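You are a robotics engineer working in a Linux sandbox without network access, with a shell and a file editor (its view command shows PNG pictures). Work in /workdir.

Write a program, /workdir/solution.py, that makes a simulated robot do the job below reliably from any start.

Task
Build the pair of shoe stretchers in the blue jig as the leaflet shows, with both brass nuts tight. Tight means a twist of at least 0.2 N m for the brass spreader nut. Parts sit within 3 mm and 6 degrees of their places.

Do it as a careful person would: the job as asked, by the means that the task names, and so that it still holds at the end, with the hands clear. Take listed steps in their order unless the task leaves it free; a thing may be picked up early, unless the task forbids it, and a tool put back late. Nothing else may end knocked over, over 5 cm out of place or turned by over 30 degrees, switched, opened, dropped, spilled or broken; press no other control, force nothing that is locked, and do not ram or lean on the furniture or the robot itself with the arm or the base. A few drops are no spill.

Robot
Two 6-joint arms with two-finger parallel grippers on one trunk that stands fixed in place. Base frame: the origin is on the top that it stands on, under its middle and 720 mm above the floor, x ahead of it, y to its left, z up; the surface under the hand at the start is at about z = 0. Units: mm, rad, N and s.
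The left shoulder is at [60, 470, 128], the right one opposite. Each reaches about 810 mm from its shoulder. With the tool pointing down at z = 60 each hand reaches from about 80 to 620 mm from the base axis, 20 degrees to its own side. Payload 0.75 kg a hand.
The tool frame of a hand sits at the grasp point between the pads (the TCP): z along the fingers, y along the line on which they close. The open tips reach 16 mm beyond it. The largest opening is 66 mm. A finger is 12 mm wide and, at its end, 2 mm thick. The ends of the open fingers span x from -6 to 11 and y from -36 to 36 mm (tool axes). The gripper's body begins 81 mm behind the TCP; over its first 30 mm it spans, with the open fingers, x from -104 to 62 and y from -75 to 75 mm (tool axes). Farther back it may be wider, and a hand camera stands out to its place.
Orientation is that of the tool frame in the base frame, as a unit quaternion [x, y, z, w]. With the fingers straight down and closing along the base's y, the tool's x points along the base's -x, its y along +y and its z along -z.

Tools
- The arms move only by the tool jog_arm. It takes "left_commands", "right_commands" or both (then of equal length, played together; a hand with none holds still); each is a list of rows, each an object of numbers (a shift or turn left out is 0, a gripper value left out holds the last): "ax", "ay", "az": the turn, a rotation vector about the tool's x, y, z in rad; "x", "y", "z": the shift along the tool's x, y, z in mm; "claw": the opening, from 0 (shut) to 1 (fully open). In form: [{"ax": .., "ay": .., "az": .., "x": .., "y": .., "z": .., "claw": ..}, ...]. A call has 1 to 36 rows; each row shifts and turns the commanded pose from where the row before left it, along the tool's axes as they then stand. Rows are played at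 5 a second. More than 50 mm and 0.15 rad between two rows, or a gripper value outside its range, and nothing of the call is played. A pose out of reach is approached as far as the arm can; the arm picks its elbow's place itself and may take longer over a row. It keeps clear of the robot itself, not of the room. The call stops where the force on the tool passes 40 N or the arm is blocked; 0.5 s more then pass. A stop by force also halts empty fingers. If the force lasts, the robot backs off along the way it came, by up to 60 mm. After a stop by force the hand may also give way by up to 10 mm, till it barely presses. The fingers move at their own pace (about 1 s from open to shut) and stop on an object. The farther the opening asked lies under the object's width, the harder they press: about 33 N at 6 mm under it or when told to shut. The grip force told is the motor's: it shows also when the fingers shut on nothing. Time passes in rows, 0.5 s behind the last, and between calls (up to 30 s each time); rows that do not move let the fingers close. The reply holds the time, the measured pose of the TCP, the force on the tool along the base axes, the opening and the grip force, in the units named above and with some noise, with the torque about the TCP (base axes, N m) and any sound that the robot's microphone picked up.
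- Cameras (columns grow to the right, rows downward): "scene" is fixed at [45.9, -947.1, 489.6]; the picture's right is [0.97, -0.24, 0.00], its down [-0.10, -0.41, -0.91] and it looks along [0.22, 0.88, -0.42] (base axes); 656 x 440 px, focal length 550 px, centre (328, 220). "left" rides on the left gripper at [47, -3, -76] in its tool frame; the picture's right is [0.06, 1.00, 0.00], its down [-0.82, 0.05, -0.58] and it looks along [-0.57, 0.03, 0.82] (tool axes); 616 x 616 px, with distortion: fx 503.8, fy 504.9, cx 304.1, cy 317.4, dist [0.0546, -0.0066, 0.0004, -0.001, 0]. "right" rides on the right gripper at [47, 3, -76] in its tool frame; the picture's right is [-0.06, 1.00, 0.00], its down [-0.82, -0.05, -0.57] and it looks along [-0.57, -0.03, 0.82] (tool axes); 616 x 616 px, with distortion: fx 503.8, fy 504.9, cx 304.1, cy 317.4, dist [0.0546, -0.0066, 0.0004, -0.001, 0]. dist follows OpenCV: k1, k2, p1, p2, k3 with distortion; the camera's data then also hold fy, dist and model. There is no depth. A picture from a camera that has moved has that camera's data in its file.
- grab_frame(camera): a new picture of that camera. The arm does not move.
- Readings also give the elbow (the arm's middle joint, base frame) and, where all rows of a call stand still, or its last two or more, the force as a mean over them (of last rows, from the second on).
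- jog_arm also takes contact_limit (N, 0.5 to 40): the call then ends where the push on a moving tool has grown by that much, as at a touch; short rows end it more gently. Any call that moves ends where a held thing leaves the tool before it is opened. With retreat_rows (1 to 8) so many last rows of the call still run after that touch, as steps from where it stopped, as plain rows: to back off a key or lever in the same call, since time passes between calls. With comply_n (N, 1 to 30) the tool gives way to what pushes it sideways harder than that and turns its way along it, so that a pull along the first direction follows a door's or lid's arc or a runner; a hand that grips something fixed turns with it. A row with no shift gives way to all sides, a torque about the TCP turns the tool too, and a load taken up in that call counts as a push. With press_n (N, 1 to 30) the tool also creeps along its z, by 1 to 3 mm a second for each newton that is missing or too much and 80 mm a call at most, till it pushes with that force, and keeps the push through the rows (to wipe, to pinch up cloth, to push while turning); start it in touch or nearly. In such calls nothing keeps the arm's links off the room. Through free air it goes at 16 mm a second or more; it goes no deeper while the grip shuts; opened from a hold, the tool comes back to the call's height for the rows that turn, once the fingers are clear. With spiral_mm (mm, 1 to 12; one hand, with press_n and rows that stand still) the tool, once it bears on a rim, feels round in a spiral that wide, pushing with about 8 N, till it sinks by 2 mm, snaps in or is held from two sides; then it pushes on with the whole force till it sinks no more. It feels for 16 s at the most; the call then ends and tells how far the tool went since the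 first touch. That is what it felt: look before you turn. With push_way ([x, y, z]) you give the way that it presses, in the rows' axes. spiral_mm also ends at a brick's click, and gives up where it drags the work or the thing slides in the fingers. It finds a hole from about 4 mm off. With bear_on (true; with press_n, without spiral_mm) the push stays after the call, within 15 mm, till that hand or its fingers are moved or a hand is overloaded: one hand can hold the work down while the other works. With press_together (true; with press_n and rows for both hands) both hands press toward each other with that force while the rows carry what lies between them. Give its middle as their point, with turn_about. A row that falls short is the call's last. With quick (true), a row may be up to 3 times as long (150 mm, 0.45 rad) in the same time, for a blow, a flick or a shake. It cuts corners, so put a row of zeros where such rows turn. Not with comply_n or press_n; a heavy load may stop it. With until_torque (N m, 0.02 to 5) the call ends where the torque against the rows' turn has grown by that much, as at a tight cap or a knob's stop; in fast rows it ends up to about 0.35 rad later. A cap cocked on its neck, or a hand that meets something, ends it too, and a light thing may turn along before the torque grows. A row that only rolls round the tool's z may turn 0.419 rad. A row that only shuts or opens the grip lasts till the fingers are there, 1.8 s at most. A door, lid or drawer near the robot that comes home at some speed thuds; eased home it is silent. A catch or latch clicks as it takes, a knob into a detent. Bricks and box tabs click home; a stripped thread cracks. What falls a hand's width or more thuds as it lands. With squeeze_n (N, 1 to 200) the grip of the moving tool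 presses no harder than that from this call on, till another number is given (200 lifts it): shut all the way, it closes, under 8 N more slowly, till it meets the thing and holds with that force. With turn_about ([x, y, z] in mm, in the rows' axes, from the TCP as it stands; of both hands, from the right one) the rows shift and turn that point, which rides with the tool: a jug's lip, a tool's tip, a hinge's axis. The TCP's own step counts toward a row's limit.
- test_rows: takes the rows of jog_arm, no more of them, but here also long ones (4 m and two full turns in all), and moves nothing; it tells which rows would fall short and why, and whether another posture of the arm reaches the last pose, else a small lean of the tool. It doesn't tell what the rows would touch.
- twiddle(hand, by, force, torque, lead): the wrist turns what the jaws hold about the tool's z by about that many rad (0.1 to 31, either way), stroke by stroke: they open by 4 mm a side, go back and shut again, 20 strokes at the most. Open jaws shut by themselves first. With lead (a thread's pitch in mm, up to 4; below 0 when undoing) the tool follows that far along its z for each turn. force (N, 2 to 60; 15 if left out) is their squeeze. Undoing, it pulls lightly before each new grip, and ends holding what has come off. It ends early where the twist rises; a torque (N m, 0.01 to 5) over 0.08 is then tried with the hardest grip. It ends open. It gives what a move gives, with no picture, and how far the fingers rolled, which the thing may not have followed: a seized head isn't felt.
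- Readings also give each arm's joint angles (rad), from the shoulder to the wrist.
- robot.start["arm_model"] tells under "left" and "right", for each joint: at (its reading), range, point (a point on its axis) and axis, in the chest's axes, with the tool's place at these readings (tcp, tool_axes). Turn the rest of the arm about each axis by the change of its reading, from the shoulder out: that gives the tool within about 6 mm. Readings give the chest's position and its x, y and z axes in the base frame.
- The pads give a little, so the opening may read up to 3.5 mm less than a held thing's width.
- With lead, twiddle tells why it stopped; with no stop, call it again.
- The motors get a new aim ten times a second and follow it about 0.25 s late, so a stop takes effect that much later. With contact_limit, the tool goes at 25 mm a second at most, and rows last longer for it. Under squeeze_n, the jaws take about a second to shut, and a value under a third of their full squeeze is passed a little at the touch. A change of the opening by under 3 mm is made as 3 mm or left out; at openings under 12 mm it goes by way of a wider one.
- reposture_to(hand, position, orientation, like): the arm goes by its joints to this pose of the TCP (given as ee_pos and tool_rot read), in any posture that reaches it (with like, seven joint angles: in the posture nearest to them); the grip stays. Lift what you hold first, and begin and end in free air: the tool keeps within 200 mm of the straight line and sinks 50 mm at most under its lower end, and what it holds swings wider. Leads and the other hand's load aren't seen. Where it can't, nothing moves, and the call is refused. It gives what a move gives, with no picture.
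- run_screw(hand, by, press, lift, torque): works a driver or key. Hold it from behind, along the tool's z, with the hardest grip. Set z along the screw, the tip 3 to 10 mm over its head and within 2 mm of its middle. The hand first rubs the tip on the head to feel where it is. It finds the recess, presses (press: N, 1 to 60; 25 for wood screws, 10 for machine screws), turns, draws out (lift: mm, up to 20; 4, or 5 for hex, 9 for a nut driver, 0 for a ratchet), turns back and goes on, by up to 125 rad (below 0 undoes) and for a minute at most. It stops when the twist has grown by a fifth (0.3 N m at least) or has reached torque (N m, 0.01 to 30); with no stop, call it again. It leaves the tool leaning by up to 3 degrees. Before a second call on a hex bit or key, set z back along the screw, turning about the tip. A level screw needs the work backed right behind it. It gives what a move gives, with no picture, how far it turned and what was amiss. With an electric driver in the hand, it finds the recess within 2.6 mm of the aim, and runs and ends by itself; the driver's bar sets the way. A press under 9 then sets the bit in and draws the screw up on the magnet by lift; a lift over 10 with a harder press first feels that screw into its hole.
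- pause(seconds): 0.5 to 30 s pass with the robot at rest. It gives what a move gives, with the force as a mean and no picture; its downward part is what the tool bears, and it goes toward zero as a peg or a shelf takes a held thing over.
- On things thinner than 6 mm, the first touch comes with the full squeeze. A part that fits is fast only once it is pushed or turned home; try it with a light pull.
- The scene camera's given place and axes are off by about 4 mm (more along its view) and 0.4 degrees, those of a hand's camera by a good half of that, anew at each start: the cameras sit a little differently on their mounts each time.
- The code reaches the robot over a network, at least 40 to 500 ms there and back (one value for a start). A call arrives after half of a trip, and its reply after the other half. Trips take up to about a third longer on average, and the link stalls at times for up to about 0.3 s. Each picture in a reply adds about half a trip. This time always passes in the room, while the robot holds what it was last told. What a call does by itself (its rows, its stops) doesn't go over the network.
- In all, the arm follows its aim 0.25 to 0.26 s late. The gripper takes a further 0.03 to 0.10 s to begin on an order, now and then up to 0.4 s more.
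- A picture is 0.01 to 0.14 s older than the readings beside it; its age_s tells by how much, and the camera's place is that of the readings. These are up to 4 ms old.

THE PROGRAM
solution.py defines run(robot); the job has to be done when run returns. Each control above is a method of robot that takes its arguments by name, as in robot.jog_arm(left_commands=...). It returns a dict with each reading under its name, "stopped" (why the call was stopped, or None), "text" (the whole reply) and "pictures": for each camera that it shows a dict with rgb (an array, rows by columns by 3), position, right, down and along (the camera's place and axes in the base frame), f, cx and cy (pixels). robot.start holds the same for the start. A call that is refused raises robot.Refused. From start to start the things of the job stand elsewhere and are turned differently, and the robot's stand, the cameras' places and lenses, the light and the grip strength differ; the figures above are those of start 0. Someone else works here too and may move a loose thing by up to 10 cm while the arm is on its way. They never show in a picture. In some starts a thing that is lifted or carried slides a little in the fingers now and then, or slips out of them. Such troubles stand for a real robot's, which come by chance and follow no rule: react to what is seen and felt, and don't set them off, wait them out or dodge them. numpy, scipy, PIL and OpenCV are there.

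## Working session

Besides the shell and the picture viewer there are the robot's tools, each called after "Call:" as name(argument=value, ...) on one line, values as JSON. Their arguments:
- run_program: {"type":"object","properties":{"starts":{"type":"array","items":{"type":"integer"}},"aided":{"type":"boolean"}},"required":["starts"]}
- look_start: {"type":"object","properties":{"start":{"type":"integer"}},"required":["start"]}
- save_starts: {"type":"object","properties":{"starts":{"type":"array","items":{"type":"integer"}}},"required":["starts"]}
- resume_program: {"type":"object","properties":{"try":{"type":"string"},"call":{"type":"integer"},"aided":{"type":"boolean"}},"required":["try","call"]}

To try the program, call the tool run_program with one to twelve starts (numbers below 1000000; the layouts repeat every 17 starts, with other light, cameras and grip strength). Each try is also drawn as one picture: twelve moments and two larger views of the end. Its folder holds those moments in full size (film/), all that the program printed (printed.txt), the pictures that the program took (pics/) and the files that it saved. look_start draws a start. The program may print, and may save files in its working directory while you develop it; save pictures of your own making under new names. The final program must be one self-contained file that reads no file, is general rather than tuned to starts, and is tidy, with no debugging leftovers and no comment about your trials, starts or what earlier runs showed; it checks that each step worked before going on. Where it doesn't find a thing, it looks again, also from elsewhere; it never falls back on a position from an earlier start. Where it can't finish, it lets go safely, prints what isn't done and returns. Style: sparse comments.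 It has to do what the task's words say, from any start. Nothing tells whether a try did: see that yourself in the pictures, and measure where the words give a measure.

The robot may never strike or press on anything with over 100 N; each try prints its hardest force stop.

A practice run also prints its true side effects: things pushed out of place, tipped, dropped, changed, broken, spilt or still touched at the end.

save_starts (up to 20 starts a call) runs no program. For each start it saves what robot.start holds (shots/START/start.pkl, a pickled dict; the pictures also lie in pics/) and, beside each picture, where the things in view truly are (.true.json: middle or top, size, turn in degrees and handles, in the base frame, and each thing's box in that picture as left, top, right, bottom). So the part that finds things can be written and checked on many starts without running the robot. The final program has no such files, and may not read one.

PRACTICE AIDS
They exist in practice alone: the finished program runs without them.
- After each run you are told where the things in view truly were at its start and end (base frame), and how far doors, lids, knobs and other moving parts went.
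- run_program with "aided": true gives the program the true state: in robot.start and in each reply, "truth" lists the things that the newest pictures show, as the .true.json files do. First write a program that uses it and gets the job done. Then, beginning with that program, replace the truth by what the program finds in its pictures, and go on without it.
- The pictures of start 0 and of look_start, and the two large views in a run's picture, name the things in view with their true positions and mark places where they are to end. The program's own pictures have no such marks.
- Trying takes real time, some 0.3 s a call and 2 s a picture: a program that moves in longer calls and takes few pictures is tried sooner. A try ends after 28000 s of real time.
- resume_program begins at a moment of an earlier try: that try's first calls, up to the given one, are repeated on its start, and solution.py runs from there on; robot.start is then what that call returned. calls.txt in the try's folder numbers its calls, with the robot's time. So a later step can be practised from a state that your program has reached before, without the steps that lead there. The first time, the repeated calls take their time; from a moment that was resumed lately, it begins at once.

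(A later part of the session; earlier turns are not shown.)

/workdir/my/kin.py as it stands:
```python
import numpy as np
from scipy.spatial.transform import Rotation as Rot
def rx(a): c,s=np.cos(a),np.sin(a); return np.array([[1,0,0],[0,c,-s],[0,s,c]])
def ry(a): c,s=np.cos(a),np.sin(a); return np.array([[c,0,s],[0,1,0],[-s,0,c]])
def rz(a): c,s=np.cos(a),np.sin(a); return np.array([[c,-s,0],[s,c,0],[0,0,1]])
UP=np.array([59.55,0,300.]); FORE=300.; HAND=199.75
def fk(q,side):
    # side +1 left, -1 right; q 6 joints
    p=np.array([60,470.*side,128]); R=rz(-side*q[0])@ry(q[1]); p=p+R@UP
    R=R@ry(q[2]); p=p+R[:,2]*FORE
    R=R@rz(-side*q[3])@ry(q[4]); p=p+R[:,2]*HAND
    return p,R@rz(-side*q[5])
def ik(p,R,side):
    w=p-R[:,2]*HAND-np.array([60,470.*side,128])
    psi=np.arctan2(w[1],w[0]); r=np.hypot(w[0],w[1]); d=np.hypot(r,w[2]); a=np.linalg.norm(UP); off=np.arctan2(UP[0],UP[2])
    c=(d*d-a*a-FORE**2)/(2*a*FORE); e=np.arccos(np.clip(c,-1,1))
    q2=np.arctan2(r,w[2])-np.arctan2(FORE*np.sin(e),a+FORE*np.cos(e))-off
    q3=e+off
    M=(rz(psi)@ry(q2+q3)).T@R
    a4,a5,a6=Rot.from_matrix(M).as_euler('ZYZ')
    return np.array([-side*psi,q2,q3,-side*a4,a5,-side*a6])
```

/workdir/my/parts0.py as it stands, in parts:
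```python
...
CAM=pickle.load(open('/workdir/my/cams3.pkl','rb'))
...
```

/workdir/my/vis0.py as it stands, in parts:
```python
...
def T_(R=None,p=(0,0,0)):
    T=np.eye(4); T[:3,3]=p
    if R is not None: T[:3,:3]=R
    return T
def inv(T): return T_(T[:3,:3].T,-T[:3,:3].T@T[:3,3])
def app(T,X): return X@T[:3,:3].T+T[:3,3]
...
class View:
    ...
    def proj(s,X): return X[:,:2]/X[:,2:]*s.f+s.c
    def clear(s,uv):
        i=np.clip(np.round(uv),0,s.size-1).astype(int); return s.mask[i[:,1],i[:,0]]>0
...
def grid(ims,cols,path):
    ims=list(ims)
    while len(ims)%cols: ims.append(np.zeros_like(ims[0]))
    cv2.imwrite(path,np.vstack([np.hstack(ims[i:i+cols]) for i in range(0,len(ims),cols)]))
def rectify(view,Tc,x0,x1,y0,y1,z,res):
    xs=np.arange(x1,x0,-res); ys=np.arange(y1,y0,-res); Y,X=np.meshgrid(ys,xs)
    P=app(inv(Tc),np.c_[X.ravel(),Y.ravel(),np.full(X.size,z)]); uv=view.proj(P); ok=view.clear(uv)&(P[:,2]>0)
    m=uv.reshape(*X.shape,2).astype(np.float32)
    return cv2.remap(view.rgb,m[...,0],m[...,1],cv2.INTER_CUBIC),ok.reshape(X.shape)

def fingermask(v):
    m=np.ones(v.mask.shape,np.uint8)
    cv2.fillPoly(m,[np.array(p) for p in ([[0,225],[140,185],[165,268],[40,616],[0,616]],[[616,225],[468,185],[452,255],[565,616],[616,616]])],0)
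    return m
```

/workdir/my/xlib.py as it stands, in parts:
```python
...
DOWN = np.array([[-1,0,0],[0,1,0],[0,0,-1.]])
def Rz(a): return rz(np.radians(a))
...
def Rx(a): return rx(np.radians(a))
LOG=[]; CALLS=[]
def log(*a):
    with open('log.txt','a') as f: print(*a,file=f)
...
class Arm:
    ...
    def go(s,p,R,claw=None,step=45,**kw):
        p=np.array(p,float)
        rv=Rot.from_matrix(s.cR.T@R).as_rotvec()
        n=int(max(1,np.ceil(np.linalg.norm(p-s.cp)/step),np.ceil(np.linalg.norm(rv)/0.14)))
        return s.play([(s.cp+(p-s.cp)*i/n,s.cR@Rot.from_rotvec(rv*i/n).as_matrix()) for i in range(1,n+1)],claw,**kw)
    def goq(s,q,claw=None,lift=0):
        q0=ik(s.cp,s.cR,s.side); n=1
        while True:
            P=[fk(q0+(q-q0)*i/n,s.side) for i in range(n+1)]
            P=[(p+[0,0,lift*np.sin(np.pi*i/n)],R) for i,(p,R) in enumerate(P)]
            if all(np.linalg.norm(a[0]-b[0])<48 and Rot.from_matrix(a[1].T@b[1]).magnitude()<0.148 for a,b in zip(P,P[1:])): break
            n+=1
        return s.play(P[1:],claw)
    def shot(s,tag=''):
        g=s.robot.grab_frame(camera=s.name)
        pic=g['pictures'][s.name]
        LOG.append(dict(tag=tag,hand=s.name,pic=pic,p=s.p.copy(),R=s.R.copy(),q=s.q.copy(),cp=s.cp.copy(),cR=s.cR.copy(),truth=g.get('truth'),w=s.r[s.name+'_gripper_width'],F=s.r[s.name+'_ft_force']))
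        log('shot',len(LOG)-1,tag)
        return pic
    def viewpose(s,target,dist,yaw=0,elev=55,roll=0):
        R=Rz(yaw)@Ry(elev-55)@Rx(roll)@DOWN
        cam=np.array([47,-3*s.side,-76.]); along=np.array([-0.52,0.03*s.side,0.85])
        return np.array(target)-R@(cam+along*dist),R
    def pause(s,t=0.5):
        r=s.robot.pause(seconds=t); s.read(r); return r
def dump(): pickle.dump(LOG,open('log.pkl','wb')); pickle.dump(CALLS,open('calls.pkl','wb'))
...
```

```bash
cd /workdir/my; cat > an8.py <<'EOF'
from xlib import *
np.set_printoptions(precision=1)
def load(s): return pickle.load(open(f'/workdir/runs/008_start{s}/rec.pkl','rb'))
R=load(0); q0=ik(R[0][1],R[0][2],-1)
for tag,cp,cR,p,Rr,q,F,M,t in R[:60]:
    print(tag[:3],np.round((ik(cp,cR,-1)-q0)*1000).astype(int),np.round((q-q0)*1000).astype(int),p-cp,F)
print()
for tag in ('plain','plain+','dither2','dither2+','dither1','dither1+'):
    E=np.array([np.r_[p-cp,(q-ik(cp,cR,-1))*1000] for t,cp,cR,p,Rr,q,F,M,_ in load(1) if t==tag]); print(tag,E.mean(0),E.std(0))
EOF
python an8.py; grep -v "^right go\|^left go" ../runs/008_start3/log.txt | cut -c1-520
```

```text
sta [0 0 0 0 0 0] [10 -4  8  0  7  3] [-5.5  1.   0.2] [-8.7, -11.1, -2.8]
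ram [ 1  4 -3  1  1  3] [10  3  1  0  4  3] [-3.5  1.1 -0.2] [-9.6, -10.2, -2.1]
ram [ 3  8 -6  3  2  5] [ 8  3 -1  2  4  5] [-3.   0.3  0.8] [-8.4, -10.6, -1.8]
ram [ 4 11 -9  4  2  8] [ 8  6 -1  2  4  5] [-2.1 -0.4  0.8] [-8.7, -10.3, -3.1]
ram [  6  15 -12   6   3  10] [ 8  6 -3  2  0  6] [-1.2 -1.   1.4] [-8.5, -10.8, -1.5]
ram [  7  19 -15   7   4  13] [ 8 13 -8 10  2  8] [-1.3 -0.5  1.1] [-7.6, -9.2, -1.7]
ram [  9  22 -18   9   4  15] [ 8 15 -8 10  2 10] [-0.8 -1.3  1.7] [-9.2, -10.5, -2.6]
ram [ 10  26 -21  10   5  17] [  8  22 -17  10   6  12] [ 0.4 -1.4  0.7] [-8.7, -11.6, -3.0]
ram [ 12  30 -24  12   6  20] [  8  27 -24  10  13  13] [ 1.  -2.2  1.5] [-8.8, -12.2, -1.8]
ram [ 13  34 -27  13   7  22] [  8  27 -24  10   9  15] [ 1.8 -2.7  2.7] [-4.2, -7.5, -0.7]
ram [ 15  37 -30  15   7  25] [  8  36 -31  14  18  17] [ 1.7 -3.5  1.5] [-9.3, -12.4, -3.2]
ram [ 16  41 -33  16   8  27] [ 10  40 -32  16  18  19] [ 2.  -3.9  1.7] [-8.9, -13.2, -2.5]
ram [ 18  45 -36  18   9  30] [ 12  40 -34  16  16  22] [ 1.9 -3.4  2.8] [-6.3, -8.9, -0.6]
ram [ 19  49 -39  19  10  32] [ 15  41 -34  16  11  26] [ 2.2 -3.1  2.9] [-5.2, -8.2, -1.4]
ram [ 21  53 -42  21  11  35] [ 15  52 -45  19  20  29] [ 2.1 -2.8  1.6] [-2.3, -5.3, -0.1]
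ram [ 19  49 -39  19  10  32] [ 15  52 -45  19  16  29] [ 1.8 -1.3  0.6] [1.7, 2.8, 0.9]
ram [ 18  45 -36  18   9  30] [ 15  52 -45  19  18  29] [ 0.9 -0.6 -0.6] [-1.5, -2.5, -1.0]
ram [ 16  41 -33  16   8  27] [ 17  52 -45  19  18  29] [ 0.2  0.5 -1.5] [1.7, 1.7, -0.1]
ram [ 15  37 -30  15   7  25] [ 17  52 -45  19  20  29] [-0.5  1.2 -2.6] [1.4, 2.6, 0.4]
ram [ 13  34 -27  13   7  22] [ 15  52 -34  17   7  29] [-0.8  2.3 -6.7] [4.8, 7.3, -0.6]
ram [ 12  30 -24  12   6  20] [ 15  50 -29  17   6  27] [-2.   2.5 -9. ] [10.4, 13.6, 0.9]
ram [ 10  26 -21  10   5  17] [ 15  50 -29  17  11  15] [-2.4  2.  -9.7] [2.7, 4.8, -2.0]
ram [  9  22 -18   9   4  15] [ 13  50 -29  16  13  13] [ -2.4   2.7 -10.4] [3.5, 5.9, -2.2]
ram [  7  19 -15   7   4  13] [ 13  41 -24  10   4  12] [-1.8  3.4 -8.4] [9.9, 13.7, 0.6]
ram [  6  15 -12   6   3  10] [ 12  38 -22  10   4  10] [-2.1  4.1 -8.6] [10.2, 14.1, 1.0]
ram [ 4 11 -9  4  2  8] [ 10  36 -20  10   6  10] [-2.1  4.3 -9.1] [8.5, 11.8, 0.0]
ram [ 3  8 -6  3  2  5] [  6  33 -20  10   7   6] [-1.5  3.9 -8.3] [10.2, 13.8, 1.5]
ram [ 1  4 -3  1  1  3] [ 6 24 -8  3  0  5] [-1.5  2.8 -8.1] [10.3, 14.1, 1.8]
ram [0 0 0 0 0 0] [ 6 22 -6  3  2  3] [-2.2  3.4 -9. ] [5.7, 7.5, -1.7]
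ram [-1 -4  3 -2 -1 -2] [ 5 19 -6  3  2  1] [-2.   3.7 -8.7] [10.6, 14.2, 1.7]
ram [-3 -8  6 -3 -1 -5] [ 1 19 -6  3  2 -2] [-1.8  3.7 -9.2] [7.3, 11.1, 0.9]
ram [ -4 -11   9  -5  -2  -7] [ 1 15 -5  3  4 -2] [-2.3  4.3 -9.3] [9.2, 13.5, 0.7]
ram [ -6 -15  12  -6  -3 -10] [ 1  8  2 -5 -1 -6] [-1.8  3.8 -8.9] [9.6, 13.7, 1.3]
ram [ -7 -19  15  -8  -4 -12] [-2  6  2 -5 -1 -8] [-1.2  3.9 -8.8] [9.9, 12.5, 1.3]
ram [ -9 -22  18  -9  -4 -15] [-2  1  6 -5  0 -9] [-1.8  4.  -8.2] [7.7, 11.6, 0.9]
ram [-10 -26  21 -11  -5 -17] [ -6   1   6  -5   2 -15] [-1.1  3.5 -9.2] [8.0, 10.2, 0.3]
ram [-12 -30  24 -12  -6 -20] [ -8   1   6  -5   2 -15] [ -1.3   4.1 -10. ] [7.7, 10.9, -0.1]
ram [-13 -34  27 -14  -7 -22] [ -8  -9  15 -12   0 -15] [-1.1  3.2 -8.3] [10.1, 12.7, 2.0]
ram [-15 -38  30 -15  -8 -25] [ -8 -13  16 -12   0 -16] [-1.9  3.7 -8.5] [8.2, 12.1, 0.2]
ram [-16 -41  33 -17  -8 -27] [-11 -16  18 -12   0 -20] [-1.7  3.7 -7.9] [10.1, 13.8, 1.9]
ram [-18 -45  36 -18  -9 -30] [-13 -20  22 -12  -1 -23] [-1.9  4.  -8.8] [7.2, 10.3, 0.1]
ram [-19 -49  39 -19 -10 -32] [-15 -23  23 -12  -1 -29] [-1.3  4.2 -8.1] [9.0, 12.7, 0.7]
ram [-21 -53  42 -21 -11 -35] [-15 -30  32 -21  -8 -29] [-1.3  3.6 -7.9] [9.4, 12.3, 1.5]
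ram [-19 -49  39 -19 -10 -32] [-15 -30  34 -21 -10 -30] [-0.6  2.6 -7.2] [9.2, 11.6, 2.8]
ram [-18 -45  36 -18  -9 -30] [-15 -30  34 -16 -12 -30] [-0.9  2.  -6.3] [4.0, 6.8, 0.5]
ram [-16 -41  33 -17  -8 -27] [-15 -32  34 -16 -14 -30] [ 0.   1.3 -5.3] [9.0, 10.3, 2.0]
ram [-15 -38  30 -15  -8 -25] [-15 -32  34 -14 -12 -25] [-0.  -0.1 -4.3] [2.1, 2.7, 0.2]
ram [-13 -34  27 -14  -7 -22] [-15 -32  34 -14  -8 -25] [-0.  -1.7 -3. ] [-1.0, -1.0, -0.1]
ram [-12 -30  24 -12  -6 -20] [-15 -32  34 -14  -8 -25] [ 0.5 -2.6 -1.9] [-4.7, -4.7, -2.2]
ram [-10 -26  21 -11  -5 -17] [-15 -32  30 -14  -8 -25] [ 1.2 -3.2 -0.2] [-7.1, -8.6, -2.6]
ram [ -9 -22  18  -9  -4 -15] [-15 -27  27  -7  -7 -23] [ 0.9 -2.9  0. ] [-9.1, -11.6, -3.9]
ram [ -7 -19  15  -8  -4 -12] [-15 -25  22  -3  -3 -23] [ 1.3 -3.1  1.1] [-7.4, -9.5, -1.5]
ram [ -6 -15  12  -6  -3 -10] [-13 -16  15  -3   2 -11] [ 1.7 -3.1  0.4] [-9.3, -11.6, -2.6]
ram [ -4 -11   9  -5  -2  -7] [-11 -16  15  -3   2  -9] [ 1.7 -3.7  1.5] [-4.8, -7.6, -0.3]
ram [-3 -8  6 -3 -1 -5] [ -9 -13  13  -3   2  -8] [ 1.3 -3.9  1.1] [-7.6, -11.0, -1.6]
ram [-1 -4  3 -2 -1 -2] [-6 -9 11 -3 -1 -4] [ 1.5 -3.3  0.4] [-8.4, -11.7, -1.9]
ram [0 0 0 0 0 0] [-6 -4  6  3  0 -4] [ 0.9 -2.6  0.7] [-8.8, -11.1, -2.4]
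ram [ 1  4 -3  1  1  3] [-6  1 -1  5  2 -4] [ 1.9 -2.6  1. ] [-8.7, -12.1, -4.4]
ram [ 3  8 -6  3  2  5] [-4  1 -1  5  2 -1] [ 1.5 -2.7  1.7] [-8.4, -10.5, -2.0]
ram [ 4 11 -9  4  2  8] [-1  8 -6  5  7  5] [ 1.3 -3.1  1.6] [-8.2, -11.2, -1.9]

plain [ 1.  -0.6 -3.5  0.1  9.4 -3.2 -6.5  3.6  0.1] [ 1.5  1.8  3.7  2.8 14.1 11.3  4.3  5.3  6.6]
plain+ [ 0.9 -0.8 -3.9  0.   9.2 -2.2 -6.2  2.7  0.1] [ 1.4  1.1  4.1  2.1 12.3  7.4  3.1  4.7  3.1]
dither2 [ 1.1 -1.  -3.8  0.7  9.4 -2.7 -8.6  3.4  0.1] [0.4 1.  1.2 1.2 1.9 3.2 2.  2.5 1.9]
dither2+ [ 1.1 -0.9 -3.7  0.7  9.3 -2.8 -8.3  3.4  0.1] [0.4 0.9 1.1 1.2 2.1 3.1 2.1 2.5 1.9]
dither1 [ 0.7 -0.5 -4.4  1.  11.4 -4.3 -7.1  3.7  0.6] [0.7 0.9 1.3 1.5 4.  4.1 2.5 2.4 1.6]
dither1+ [ 0.8 -0.5 -4.3  1.  11.4 -4.3 -7.1  3.7  0.6] [0.6 0.8 1.3 1.5 4.  4.1 2.5 2.4 1.6]
shot 0 shut
touch ['time: 6.5', 'right_ee_pos: [332.0, -57.4, 60.0]', 'right_ft_force: [-2.7, -5.4, -2.3]', 'right_moment: [0.1, 0.01, 0.07]', 'right_gripper_width: 0.0', 'right_grasp_force: 22.6', "right joints allow a turn about the tool's z of: [1.92, -4.014]", "stopped in row 6 (right hand): the force on the tool changed by as much as was asked; the commanded pose now lies on the row's line, as far along as the tool got"]
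still ['time: 7.8', 'right_ee_pos: [332.0, -57.4, 60.2]', 'right_ft_force: [0.3, -0.9, -0.9]', 'right_mean force: [-0.83, -1.96, -1.49]', 'right_moment: [-0.05, 0.11, 0.09]', 'right_gripper_width: 0.0', 'right_grasp_force: 23.1', "right joints allow a turn about the tool's z of: [1.92, -4.014]"]
shot 1 touch
press ['time: 10.3', 'right_ee_pos: [334.1, -54.4, 40.7]', 'right_ft_force: [3.1, 3.0, 12.4]', 'right_mean force: [2.05, 2.0, 4.11]', 'right_moment: [-0.13, 0.29, 0.12]', 'right_gripper_width: 0.0', 'right_grasp_force: 22.9', "right joints allow a turn about the tool's z of: [1.92, -4.014]"]
still ['time: 11.6', 'right_ee_pos: [334.1, -54.4, 40.7]', 'right_ft_force: [3.1, 2.7, 12.7]', 'right_mean force: [2.82, 2.48, 12.22]', 'right_moment: [-0.14, 0.33, 0.11]', 'right_gripper_width: 0.0', 'right_grasp_force: 22.8', "right joints allow a turn about the tool's z of: [1.92, -4.014]"]
shot 2 press
up ['time: 13.3', 'right_ee_pos: [330.6, -59.3, 58.7]', 'right_ft_force: [1.0, -1.1, -5.5]', 'right_moment: [0.08, -0.03, 0.11]', 'right_gripper_width: 0.0', 'right_grasp_force: 23.2', "right joints allow a turn about the tool's z of: [1.92, -4.014]"]
touch10 ['time: 16.9', 'right_ee_pos: [333.1, -54.9, 40.7]', 'right_ft_force: [-1.7, -2.8, -0.9]', 'right_moment: [0.05, -0.12, 0.02]', 'right_gripper_width: 0.0', 'right_grasp_force: 22.8', "right joints allow a turn about the tool's z of: [1.92, -4.014]", "stopped in row 15 (right hand): the force on the tool changed by as much as was asked; the commanded pose now lies on the row's line, as far along as the tool got"]
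still ['time: 18.2', 'right_ee_pos: [332.0, -55.9, 40.8]', 'right_ft_force: [-0.2, -0.7, -0.3]', 'right_mean force: [-0.95, -1.58, -0.34]', 'right_moment: [0.03, -0.09, 0.03]', 'right_gripper_width: 0.0', 'right_grasp_force: 22.5', "right joints allow a turn about the tool's z of: [1.92, -4.014]"]
up ['time: 19.2', 'right_ee_pos: [330.2, -58.6, 49.3]', 'right_ft_force: [0.0, 0.2, -5.1]', 'right_moment: [0.03, -0.08, 0.0]', 'right_gripper_width: 0.0', 'right_grasp_force: 23.0', "right joints allow a turn about the tool's z of: [1.92, -4.014]"]
pressair ['time: 22.3', 'right_ee_pos: [333.8, -53.5, 40.8]', 'right_ft_force: [0.7, 0.3, 12.3]', 'right_mean force: [1.17, 1.53, 3.58]', 'right_moment: [-0.15, 0.29, 0.04]', 'right_gripper_width: 0.0', 'right_grasp_force: 23.1', "right joints allow a turn about the tool's z of: [1.92, -4.014]"]
still ['time: 23.5', 'right_ee_pos: [333.8, -53.5, 40.8]', 'right_ft_force: [1.0, 0.5, 12.7]', 'right_mean force: [-0.03, 0.0, 12.47]', 'right_moment: [-0.17, 0.25, 0.05]', 'right_gripper_width: 0.0', 'right_grasp_force: 22.6', "right joints allow a turn about the tool's z of: [1.92, -4.014]"]
spiral ['time: 40.5', 'right_ee_pos: [335.2, -53.3, 40.7]', 'right_ft_force: [1.3, -0.3, 8.0]', 'right_mean force: [-0.31, -1.06, 10.64]', 'right_moment: [-0.14, 0.04, -0.09]', 'right_gripper_width: 0.0', 'right_grasp_force: 22.8', "right joints allow a turn about the tool's z of: [1.92, -4.014]", 'the right tool went since the first touch: [1.4, 0.3, 0.1]']
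still ['time: 41.7', 'right_ee_pos: [335.2, -53.3, 40.6]', 'right_ft_force: [1.4, -1.0, 9.0]', 'right_mean force: [2.11, -0.45, 8.95]', 'right_moment: [-0.15, 0.11, -0.08]', 'right_gripper_width: 0.0', 'right_grasp_force: 22.8', "right joints allow a turn about the tool's z of: [1.92, -4.014]"]
up ['time: 44.4', 'right_ee_pos: [327.2, -55.1, 118.0]', 'right_ft_force: [0.5, 0.0, -4.9]', 'right_moment: [0.05, -0.09, -0.04]', 'right_gripper_width: 0.0', 'right_grasp_force: 22.9', "right joints allow a turn about the tool's z of: [1.92, -4.014]"]
claw ['time: 45.5', 'right_ee_pos: [327.5, -54.7, 119.3]', 'right_ft_force: [3.5, 3.8, -3.7]', 'right_mean force: [1.94, 2.39, -3.37]', 'right_moment: [-0.05, 0.05, -0.08]', 'right_gripper_width: 16.1', 'right_grasp_force: 0.1', "right joints allow a turn about the tool's z of: [1.92, -4.014]"]
shot 3 claw
claw ['time: 46.8', 'right_ee_pos: [326.9, -55.3, 119.9]', 'right_ft_force: [-0.7, -0.8, -4.3]', 'right_mean force: [0.75, 0.45, -3.88]', 'right_moment: [0.13, -0.02, -0.02]', 'right_gripper_width: 32.9', 'right_grasp_force: 0.0', "right joints allow a turn about the tool's z of: [1.92, -4.014]"]
shot 4 claw
claw ['time: 48.2', 'right_ee_pos: [327.1, -54.6, 121.7]', 'right_ft_force: [2.9, 3.6, -2.2]', 'right_mean force: [-0.45, -0.31, -3.96]', 'right_moment: [-0.12, 0.03, -0.08]', 'right_gripper_width: 49.0', 'right_grasp_force: 0.1', "right joints allow a turn about the tool's z of: [1.92, -4.014]"]
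shot 5 claw
claw ['time: 49.5', 'right_ee_pos: [327.2, -54.0, 122.1]', 'right_ft_force: [3.7, 6.5, -1.2]', 'right_mean force: [3.41, 5.04, -1.94]', 'right_moment: [-0.16, 0.01, -0.16]', 'right_gripper_width: 66.0', 'right_grasp_force: 0.1', "right joints allow a turn about the tool's z of: [1.92, -4.014]"]
shot 6 claw
time: 54.9
left_ee_pos: [299.9, 298.5, 217.6]
left_tool_rot: [-0.001, 1.0, -0.004, -0.001]
left_ft_force: [-0.1, -0.8, 1.3]
left_mean force: [0.5, 0.02, 0.0]
left_moment: [0.01, 0.01, 0.0]
left_gripper_width: 66.0
left_grasp_force: 0.1
left_joint angles: [0.616, -0.213, 0.0, 1.84, 0.009, 1.511, 0.616]
left_elbow: [56.0, 473.0, 434.1]
right_ee_pos: [327.6, -53.5, 124.0]
right_tool_rot: [0.002, 1.0, -0.01, -0.002]
right_ft_force: [1.8, 1.1, -2.2]
right_mean force: [1.58, 1.42, -2.08]
right_moment: [0.08, -0.02, 0.08]
right_gripper_width: 0.0
right_grasp_force: 19.1
right_joint angles: [1.004, 0.52, 0.0, 1.168, -0.007, 1.471, 1.007]
right_elbow: [168.1, -300.9, 359.2]
chest position: [-0.2, -0.2, 128.1]
chest axes: [[1.0, 0.0, 0.0], [0.0, 1.0, 0.0], [0.0, 0.0, 1.0]]
fingers rolled: 0.0
strokes: 0
stopped: the jaws are shut, and hold nothing
```

```bash
cd /workdir/my; cat > an8b.py <<'EOF'
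from xlib import *
import cv2
np.set_printoptions(precision=1)
def load(s): return pickle.load(open(f'/workdir/runs/008_start{s}/rec.pkl','rb'))
for tag,cp,cR,p,Rr,q,F,M,t in load(2):
    print(tag[:3],cp[2],np.round((q-ik(cp,cR,-1))*1000).astype(int),p-cp,np.degrees(Rot.from_matrix(Rr@cR.T).as_rotvec()))
L=pickle.load(open('/workdir/runs/008_start3/log.pkl','rb'))
ims=[cv2.resize(l['pic']['rgb'][::-1,::-1,::-1],(400,400),interpolation=cv2.INTER_AREA) for l in (L[0],L[2],L[3],L[4],L[5],L[6])]
cv2.imwrite('a.png',np.vstack([np.hstack(ims[:3]),np.hstack(ims[3:])]))
EOF
python an8b.py
```

```text
top 140.0 [-3 -4 10 -3  4 -6] [ 0.2 -3.7 -0.7] [-0.5 -0.   0.1]
des 132.0 [ -3  -4 -11  -3   3  -3] [2.8 0.7 5.1] [ 0.3 -0.5 -0. ]
des 124.0 [ -3  -2 -13  -3   4  -3] [2.8 1.  4.6] [ 0.3 -0.5 -0.1]
des 116.0 [ -3  -5 -15  -3   7  -3] [2.8 1.1 5.9] [ 0.5 -0.6 -0. ]
des 108.0 [ -3  -4 -12  -3   4  -1] [2.9 1.  5.5] [ 0.3 -0.6 -0.1]
des 100.0 [ -3  -3 -15  -3   7  -1] [3.2 1.5 5.6] [ 0.3 -0.6 -0. ]
des 92.0 [ -3  -3 -12  -3   6  -1] [2.9 1.4 5.4] [ 0.3 -0.6 -0. ]
des 84.0 [ -3  -4 -13  -3   5  -1] [3.  1.7 5.3] [ 0.5 -0.6 -0. ]
des 76.0 [ -3  -3 -12  -5   7  -1] [2.8 1.2 5. ] [ 0.3 -0.5 -0. ]
asc 84.0 [-3  6  2 -5  1 -1] [ 1.1 -1.8 -3.6] [-0.6  0.   0. ]
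asc 92.0 [-1 14  5 -5 -1 -1] [ 0.5 -2.6 -8.2] [-1.1  0.3  0. ]
asc 100.0 [-1 20  7 -5 -1 -1] [  0.2  -2.9 -11.7] [-1.4  0.5  0. ]
asc 108.0 [-1 22  3 -5  0 -1] [  0.4  -2.1 -12. ] [-1.5  0.5  0. ]
asc 116.0 [-1 20  6 -5  2 -1] [  0.2  -2.6 -11.6] [-1.5  0.5  0. ]
asc 124.0 [-1 20 10 -5 -1 -1] [ -0.   -2.5 -11.9] [-1.5  0.5  0. ]
asc 132.0 [-1 19 10 -5 -2 -1] [ -0.1  -2.7 -11.9] [-1.5  0.5  0. ]
asc 140.0 [-1 21  8 -5  0 -1] [  0.4  -1.8 -11.8] [-1.5  0.5  0. ]
top 140.0 [ 9 10  9 -5 -1  9] [-3.5  0.1 -6.8] [-1.   0.2  0. ]
des 132.0 [ 7  6 -8 -5  4  7] [-2.   2.8  0.1] [-0.2 -0.2  0. ]
des 124.0 [  7   2 -13  -5   5   7] [-1.2  3.3  3.3] [ 0.2 -0.5 -0. ]
des 116.0 [  7  -4 -13  -5   7   7] [-1.2  3.3  5.8] [ 0.3 -0.6 -0. ]
des 108.0 [  7  -2 -14  -5   6   7] [-1.   3.4  6. ] [ 0.3 -0.6 -0. ]
des 100.0 [  7  -4 -13  -5   7   7] [-0.7  3.5  5.7] [ 0.3 -0.6 -0. ]
des 92.0 [ 5 -6 -8 -5  3  7] [-1.1  2.9  5.4] [ 0.3 -0.6 -0. ]
des 84.0 [  5  -4 -13  -5   6   7] [-0.6  3.4  5.5] [ 0.3 -0.6 -0. ]
des 76.0 [  5  -5 -13  -5   5   7] [-0.3  3.6  5.3] [ 0.3 -0.6 -0. ]
asc 84.0 [ 5  5  1 -5  0  7] [-2.3  0.4 -2.9] [-0.5 -0.1  0. ]
asc 92.0 [ 5 13  4 -5  2  7] [-2.8 -0.8 -7.1] [-1.   0.3  0. ]
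asc 100.0 [ 5 18  8 -5  0  7] [ -3.1  -1.1 -11.3] [-1.4  0.5  0. ]
asc 108.0 [ 5 22  9 -5 -2  7] [ -3.1  -0.8 -11.9] [-1.5  0.5  0. ]
asc 116.0 [ 5 20  9 -5 -2  7] [ -2.8  -1.2 -12. ] [-1.5  0.5  0. ]
asc 124.0 [ 5 21  7 -5  0  7] [ -2.7  -0.8 -11.7] [-1.5  0.5 -0.1]
asc 132.0 [ 5 21  6 -5 -1  5] [ -2.2  -0.5 -12.1] [-1.5  0.5 -0.1]
asc 140.0 [ 5 20  9 -5 -1  5] [ -2.4  -0.5 -12.3] [-1.5  0.5 -0.1]
top 140.0 [ 1 -5 10 -3  0  8] [-0.7 -1.7 -0.6] [-0.3 -0.1 -0.5]
des 132.0 [  1  -1 -18  -3  10   6] [1.5 1.2 5.9] [ 0.2 -0.5 -0.3]
des 124.0 [  1   1 -21  -3  10   6] [1.9 1.7 6. ] [ 0.2 -0.6 -0.3]
des 116.0 [  1   1 -19  -3   8   4] [2.  1.4 5.8] [ 0.2 -0.6 -0.3]
des 108.0 [  1   0 -19  -3  10   4] [2.1 1.7 5.7] [ 0.2 -0.6 -0.3]
des 100.0 [  1  -1 -18  -3   9   4] [1.8 1.6 6.2] [ 0.2 -0.6 -0.3]
des 92.0 [  1  -1 -21  -3  11   4] [2.4 1.8 6. ] [ 0.2 -0.6 -0.3]
des 84.0 [  1   1 -20  -3   9   4] [2.2 1.8 5.5] [ 0.2 -0.5 -0.3]
des 76.0 [  1  -1 -16  -3   9   4] [2.  1.8 5.7] [ 0.2 -0.6 -0.3]
asc 84.0 [ 1  5  2 -3  2  4] [-0.2 -1.2 -2.9] [-0.5  0.1 -0.3]
asc 92.0 [ 1 10 -2 -3  4  4] [ 0.2 -1.2 -4.6] [-0.7  0.2 -0.3]
asc 100.0 [ 1 15 -4 -3  4  4] [-0.2 -0.8 -6.9] [-0.9  0.5 -0.2]
asc 108.0 [ 1 18  3 -3  3  4] [ -0.6  -1.6 -10.3] [-1.1  0.6 -0.3]
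asc 116.0 [ 1 22  3 -3  3  4] [ -0.3  -1.5 -11.7] [-1.3  0.7 -0.3]
asc 124.0 [ 1 24  4 -3  3  4] [ -0.4  -1.4 -13. ] [-1.4  0.8 -0.2]
asc 132.0 [ 1 25  3 -3  1  4] [ -0.3  -1.4 -13.7] [-1.5  0.9 -0.2]
asc 140.0 [ 1 25  0 -3  5  4] [ -0.   -0.6 -12.5] [-1.4  0.8 -0.3]
```

View /workdir/my/a.png

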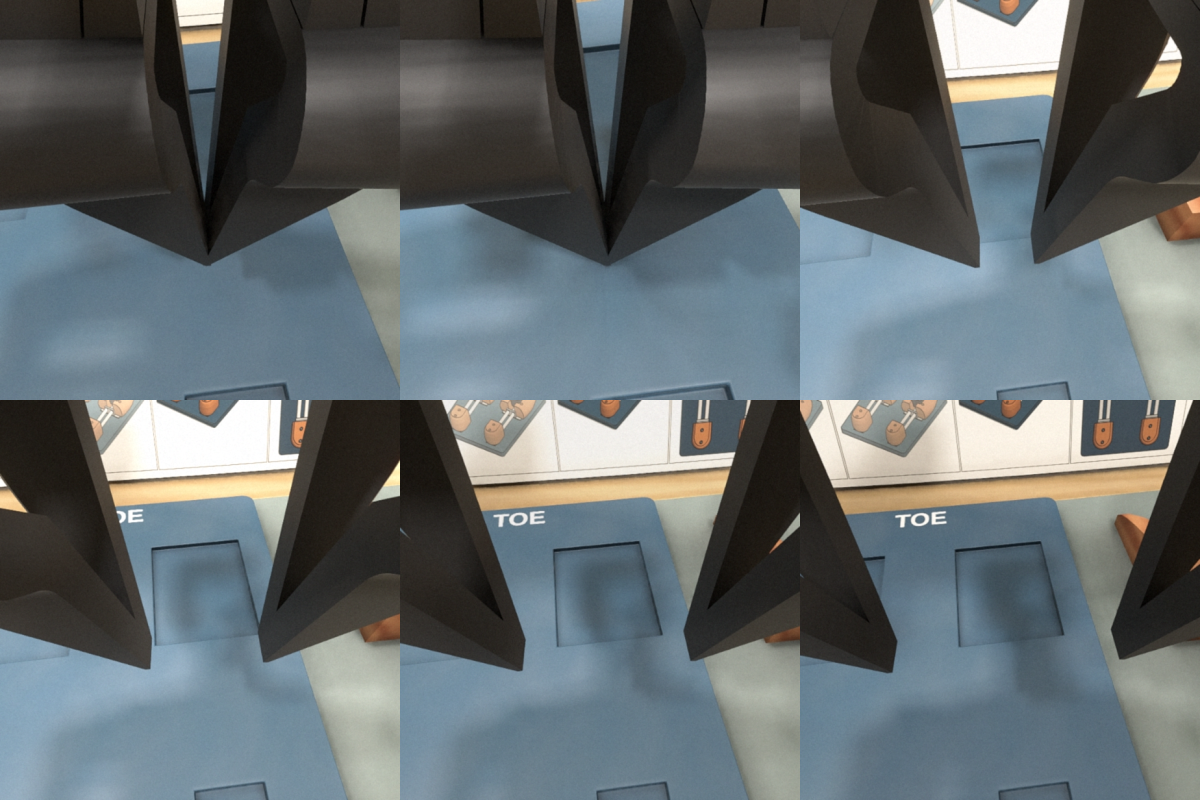

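```bash
cd /workdir
cat > solution.py <<'EOF'
import sys; sys.path.insert(0,'/workdir/my')
from xlib import *
def run(robot):
    L=Arm(robot,'left'); A=Arm(robot,'right'); n=int(os.getcwd().split('start')[-1])
    try:
      if n==0:
        L.go([300,300,220],DOWN)
        A.go([300,-80,190],DOWN)
        p,R=L.viewpose([300,-80,240],330,yaw=-90,elev=3); L.goq(ik(p,R,1)); L.pause(1)
        for a in (0,45,90,135,180):
            A.go([300,-80,190],Rz(a)@DOWN); A.pause(1); L.shot('side'); LOG[-1]['other']=(A.p,A.R)
            A.shot('own')
        A.go([300,-80,190],Rz(90)@DOWN,claw=0.4); A.pause(1); L.shot('side'); LOG[-1]['other']=(A.p,A.R)
        A.go([300,-80,190],DOWN,claw=1)
        A.goq(ik(np.array([300,-30,230.]),Rx(80)@DOWN,-1)); A.pause(1); L.shot('front'); LOG[-1]['other']=(A.p,A.R)
      else:
        L.go([300,300,220],DOWN)
        A.go([270,-20,120],DOWN)
        for c in (1,.85,.7,.55,.4,.25):
            A.go([270,-20,120],DOWN,claw=c); A.pause(1); A.shot('claw')
        L.go([300,200,150],DOWN)
        for c in (1,.85,.7,.55,.4,.25):
            L.go([300,200,150],DOWN,claw=c); L.pause(1); L.shot('claw')
        A.go([290,-125,100],DOWN,claw=0); A.go([290,-125,28],DOWN,step=5)
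        r=A.go([290,-70,28],DOWN,step=2); log(r['text'])
        A.go([290,-125,100],DOWN)
    finally:
        dump()
EOF
```

```text
(no output)
```

Call:
run_program(starts=[0,1])

```text
start 0: the program ran to its end; ended at 44 s after 31 calls; force stops 0; side effects: none; picture: runs/009_start0/film.png
truly, at the start (base frame, mm): stretcher spine middle [343.0, 175.0, 39.0], turned -90.0 degrees; cedar toe half middle [363.0, -459.0, 17.0], turned -119.0 degrees; cedar toe half middle [407.0, -166.0, 27.0], turned -90.0 degrees; cedar heel block middle [233.0, -163.0, 32.0], turned -89.0 degrees; spreader wedge middle [461.0, 449.0, 13.0], turned 66.0 degrees; stretcher spine middle [424.0, 259.0, 39.0], turned -93.0 degrees; cedar toe half middle [407.0, -368.0, 27.0], turned -90.0 degrees; cedar toe half middle [407.0, -301.0, 27.0], turned -90.0 degrees; cedar heel block middle [244.0, -281.0, 32.0], turned -65.0 degrees; spreader wedge middle [349.0, 413.0, 24.0], turned 116.0 degrees; brass spreader nut middle [237.0, -342.0, 17.0], turned 92.0 degrees; stretcher jig middle [348.0, 0.0, 18.0], turned -90.0 degrees; stretcher board middle [348.0, 0.0, 11.0], turned -90.0 degrees; leaflet middle [636.0, -12.0, 133.0], turned -89.0 degrees
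truly, at the end (base frame, mm): stretcher spine middle [343.0, 175.0, 39.0], turned -90.0 degrees; cedar toe half middle [363.0, -459.0, 17.0], turned -119.0 degrees; cedar toe half middle [407.0, -166.0, 27.0], turned -90.0 degrees; cedar heel block middle [233.0, -163.0, 32.0], turned -89.0 degrees; spreader wedge middle [461.0, 449.0, 13.0], turned 66.0 degrees; stretcher spine middle [424.0, 259.0, 39.0], turned -93.0 degrees; cedar toe half middle [407.0, -368.0, 27.0], turned -90.0 degrees; cedar toe half middle [407.0, -301.0, 27.0], turned -90.0 degrees; cedar heel block middle [244.0, -281.0, 32.0], turned -65.0 degrees; spreader wedge middle [349.0, 413.0, 24.0], turned 116.0 degrees; brass spreader nut middle [217.0, 337.0, 17.0], turned 31.0 degrees; brass spreader nut middle [237.0, -342.0, 17.0], turned 92.0 degrees; stretcher jig middle [348.0, 0.0, 18.0], turned -90.0 degrees; stretcher board middle [348.0, 0.0, 11.0], turned -90.0 degrees; leaflet middle [636.0, -12.0, 133.0], turned -89.0 degrees

start 1: the program ran to its end; ended at 52 s after 43 calls; force stops 1, the hardest at 40 N; side effects: none; picture: runs/009_start1/film.png
truly, at the start (base frame, mm): stretcher spine middle [343.0, 175.0, 39.0], turned -90.0 degrees; cedar toe half middle [407.0, -233.0, 27.0], turned -90.0 degrees; cedar toe half middle [407.0, -166.0, 27.0], turned -90.0 degrees; cedar heel block middle [185.0, -264.0, 28.0], turned 166.0 degrees; spreader wedge middle [314.0, 379.0, 24.0], turned -40.0 degrees; stretcher spine middle [343.0, 270.0, 39.0], turned -90.0 degrees; cedar toe half middle [386.0, -463.0, 17.0], turned 95.0 degrees; cedar toe half middle [407.0, -301.0, 27.0], turned -90.0 degrees; cedar heel block middle [290.0, -202.0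, 32.0], turned 19.0 degrees; spreader wedge middle [494.0, 231.0, 24.0], turned 175.0 degrees; brass spreader nut middle [218.0, 417.0, 17.0], turned -35.0 degrees; brass spreader nut middle [203.0, -394.0, 17.0], turned -147.0 degrees; stretcher jig middle [348.0, 0.0, 18.0], turned -90.0 degrees; stretcher board middle [348.0, 0.0, 11.0], turned -90.0 degrees; leaflet middle [625.0, -32.0, 133.0], turned -91.0 degrees
truly, at the end (base frame, mm): stretcher spine middle [343.0, 175.0, 39.0], turned -90.0 degrees; cedar toe half middle [408.0, -233.0, 27.0], turned -90.0 degrees; cedar toe half middle [408.0, -166.0, 27.0], turned -90.0 degrees; cedar heel block middle [185.0, -264.0, 28.0], turned 166.0 degrees; spreader wedge middle [314.0, 379.0, 24.0], turned -40.0 degrees; stretcher spine middle [343.0, 270.0, 39.0], turned -90.0 degrees; cedar toe half middle [386.0, -463.0, 17.0], turned 95.0 degrees; cedar toe half middle [408.0, -301.0, 27.0], turned -90.0 degrees; cedar heel block middle [290.0, -202.0, 32.0], turned 19.0 degrees; spreader wedge middle [494.0, 231.0, 24.0], turned 175.0 degrees; brass spreader nut middle [218.0, 417.0, 17.0], turned -35.0 degrees; brass spreader nut middle [203.0, -394.0, 17.0], turned -147.0 degrees; stretcher jig middle [348.0, 0.0, 18.0], turned -90.0 degrees; stretcher board middle [348.0, 0.0, 11.0], turned -90.0 degrees; leaflet middle [625.0, -32.0, 133.0], turned -91.0 degrees
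```

```bash
cd /workdir/my; tail -28 ../runs/009_start1/log.txt | grep -v "^left_\|chest" | cut -c1-260; cat > an9.py <<'EOF'
from vis0 import *
L=pickle.load(open('/workdir/runs/009_start0/log.pkl','rb'))
ims=[]
for l in L:
    if 'other' not in l: continue
    v=View(l['pic']); im=np.clip(255*(v.rgb/255.)**0.55,0,255).astype(np.uint8)[:,:,::-1].copy(); T=inv(v.T)@T_(l['other'][1],l['other'][0])
    for k,c in enumerate(((0,0,255),(0,255,0),(255,0,0))):
        e=np.eye(3)[k]
        for t in range(-100,101,20) if k<2 else range(-200,17,20):
            u=v.proj(app(T,(e*t+([0,0,-81] if k<2 else 0))[None]))[0]; cv2.circle(im,tuple(u.astype(int)),3 if t else 5,c,-1)
    ims.append(im[::-1,::-1][0:480,70:550])
grid([ims[i] for i in (0,1,2,4,5,6)],3,'a.png')
EOF
python an9.py
```

```text
right joints allow a turn about the tool's z of: [1.92, -4.014]
stops so far: 1, the hardest at 40 N
stopped in row 18 (right hand): the force on the tool passed its limit at 40 N (the readings are from after the stop); the commanded pose is now the measured one
time: 50.5
right_ee_pos: [294.1, -119.2, 29.4]
right_tool_rot: [0.001, 0.999, -0.034, -0.009]
right_ft_force: [-1.5, -1.8, 1.0]
right_moment: [-0.1, 0.0, 0.02]
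right_gripper_width: 0.0
right_grasp_force: 0.1
right_joint angles: [0.993, 0.414, 0.0, 1.681, -0.024, 1.114, 1.009]
right_elbow: [156.1, -323.0, 379.0]
right joints allow a turn about the tool's z of: [1.92, -4.014]
stops so far: 1, the hardest at 40 N
stopped in row 18 (right hand): the force on the tool passed its limit at 40 N (the readings are from after the stop); the commanded pose is now the measured one
right go [ 290. -125.  100.] err [-4.2  0.7 -7.7] [-0.34  0.23  0.23] lag [ -8.21  -7.71 -14.82  -2.    15.12  -5.21] None F [0.9, 2.1, -4.2] w 0.0 2.26 51.6
```

View /workdir/my/a.png

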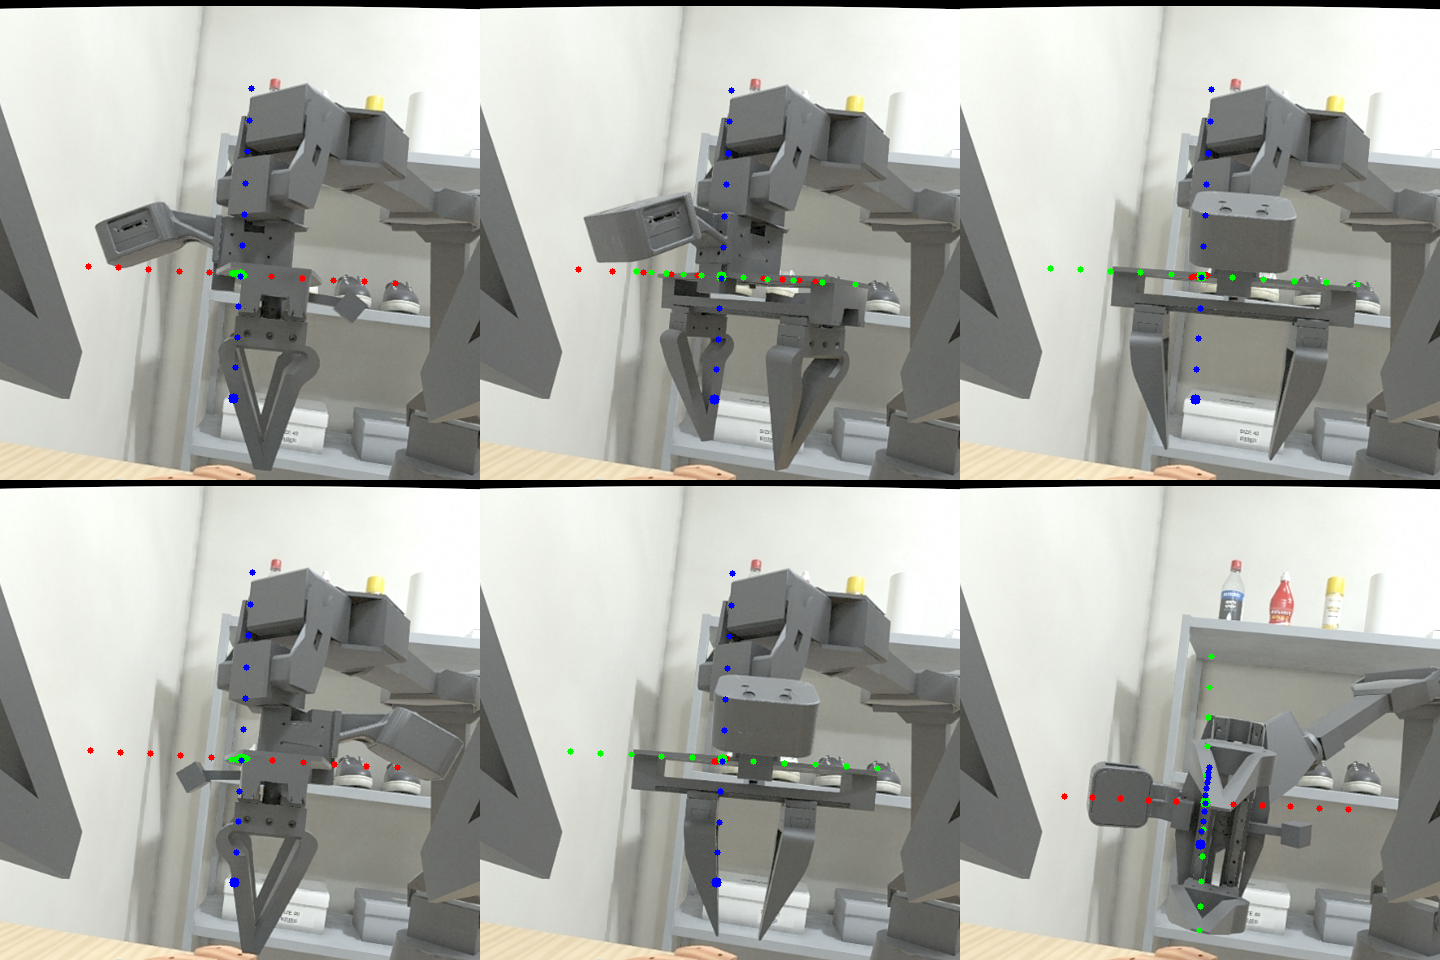

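```bash
cd /workdir/my
python - <<'EOF'
import pickle,sys
sys.path.insert(0,'/workdir/my')
for n in('spine2','toe2','heel','wedge','nut'):
    print(n,{k:round(float(v),2) for k,v in pickle.load(open(n+'.pkl','rb')).items()})
from parts0 import *
ims=[]
for s in (3,5,7):
    L=pickle.load(open(f'/workdir/runs/006_start{s}/log.pkl','rb'))
    for i,l in enumerate(L):
        if l['hand']!='left' or (s,i) not in CAM: continue
        v=View(l['pic']); v.mask&=fingermask(v); T=CAM[s,i][0]
        X=app(inv(T),np.array([[345,365,15.],[430,365,15]])); uv=v.proj(X)
        if v.clear(uv).all() and X[:,2].max()<260:
            ims.append(rectify(v,T,320,460,330,400,11.2,0.4)[0][:,:,::-1]); print(s,i,T[:3,3])
grid(ims[:8],8,'a.png')
EOF
```

```text
spine2 {'t': 4.39, 'hl': 57.7, 'hw': 29.34, 't0': 132.0, 'L': 205.52, 'tw': 59.38, 'r': 4.54, 'u0': 52.09, 'u1': 56.32, 'u2': 133.07, 'u3': 137.43, 'uw': 27.1, 'uh': 21.19, 'ty': 7.92, 'tz': 15.47, 'tr': 3.82, 'p0': 9.63, 'p1': 34.68, 'ph': 30.63, 'p2': 157.79, 'y2': 25.05, 'h2': 30.78, 'p3': 195.87, 'y3': 23.05, 'h3': 24.75, 'pr': 2.95, 'pt': 1.56, 'pc': 2.76, 'sx': 169.8, 'sr': 2.96, 'sh': 56.98, 'st': 2.95}
toe2 {'hx0': 18.07, 'hy0': 15.03, 'hx1': 56.09, 'hy1': 13.07, 'hr': 3.46, 'x0': 0.0, 'x1': 17.82, 'x2': 28.55, 'x3': 44.08, 'x4': 61.07, 'x5': 76.66, 'x6': 89.74, 'x7': 99.96, 'x8': 105.22, 'w0': 28.93, 'w1': 32.47, 'w2': 32.76, 'w3': 33.04, 'w4': 30.65, 'w5': 26.38, 'w6': 20.18, 'w7': 12.01, 'w8': 3.72, 'h0': 33.45, 'h1': 33.46, 'h2': 33.07, 'h3': 33.33, 'h4': 29.62, 'h5': 24.49, 'h6': 19.29, 'h7': 14.22, 'h8': 9.25, 'u0': 0.9, 'u1': 0.97, 'u3': 0.96, 'u4': 0.86, 'v5': 0.93, 'v6': 0.99, 'v7': 1.0, 'v2': 0.33}
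heel {'hx0': -15.07, 'hx1': -40.12, 'hr': 3.48, 'z0': 0.0, 'a0': 20.48, 'L0': 52.29, 'c0': 31.56, 'z1': 5.55, 'a1': 22.19, 'L1': 54.79, 'c1': 34.67, 'z2': 26.53, 'a2': 21.51, 'L2': 54.35, 'c2': 34.52, 'z3': 37.7, 'a3': 19.62, 'L3': 51.83, 'c3': 32.63, 'z4': 42.01, 'a4': 16.76, 'L4': 48.01, 'c4': 29.17}
wedge {'lx': 29.88, 'ly': 39.83, 'r': 5.04, 'z0': 18.19, 'H': 26.85, 'f': 0.29, 'b0': 6.52, 'b1': 9.55, 'sx': 14.95, 'hr': 3.6}
nut {'r': 12.81, 'H': 11.88, 'hr': 3.18}
3 39 [571.75 307.89 174.65]
3 47 [459.98 276.36 139.42]
3 48 [337.99 312.57 182.9 ]
3 50 [256.98 391.11 185.66]
3 53 [449.74 512.01 142.38]
5 49 [484.75 542.72 178.79]
7 46 [443.97 307.54 158.13]
7 52 [447.48 525.18 177.74]
```

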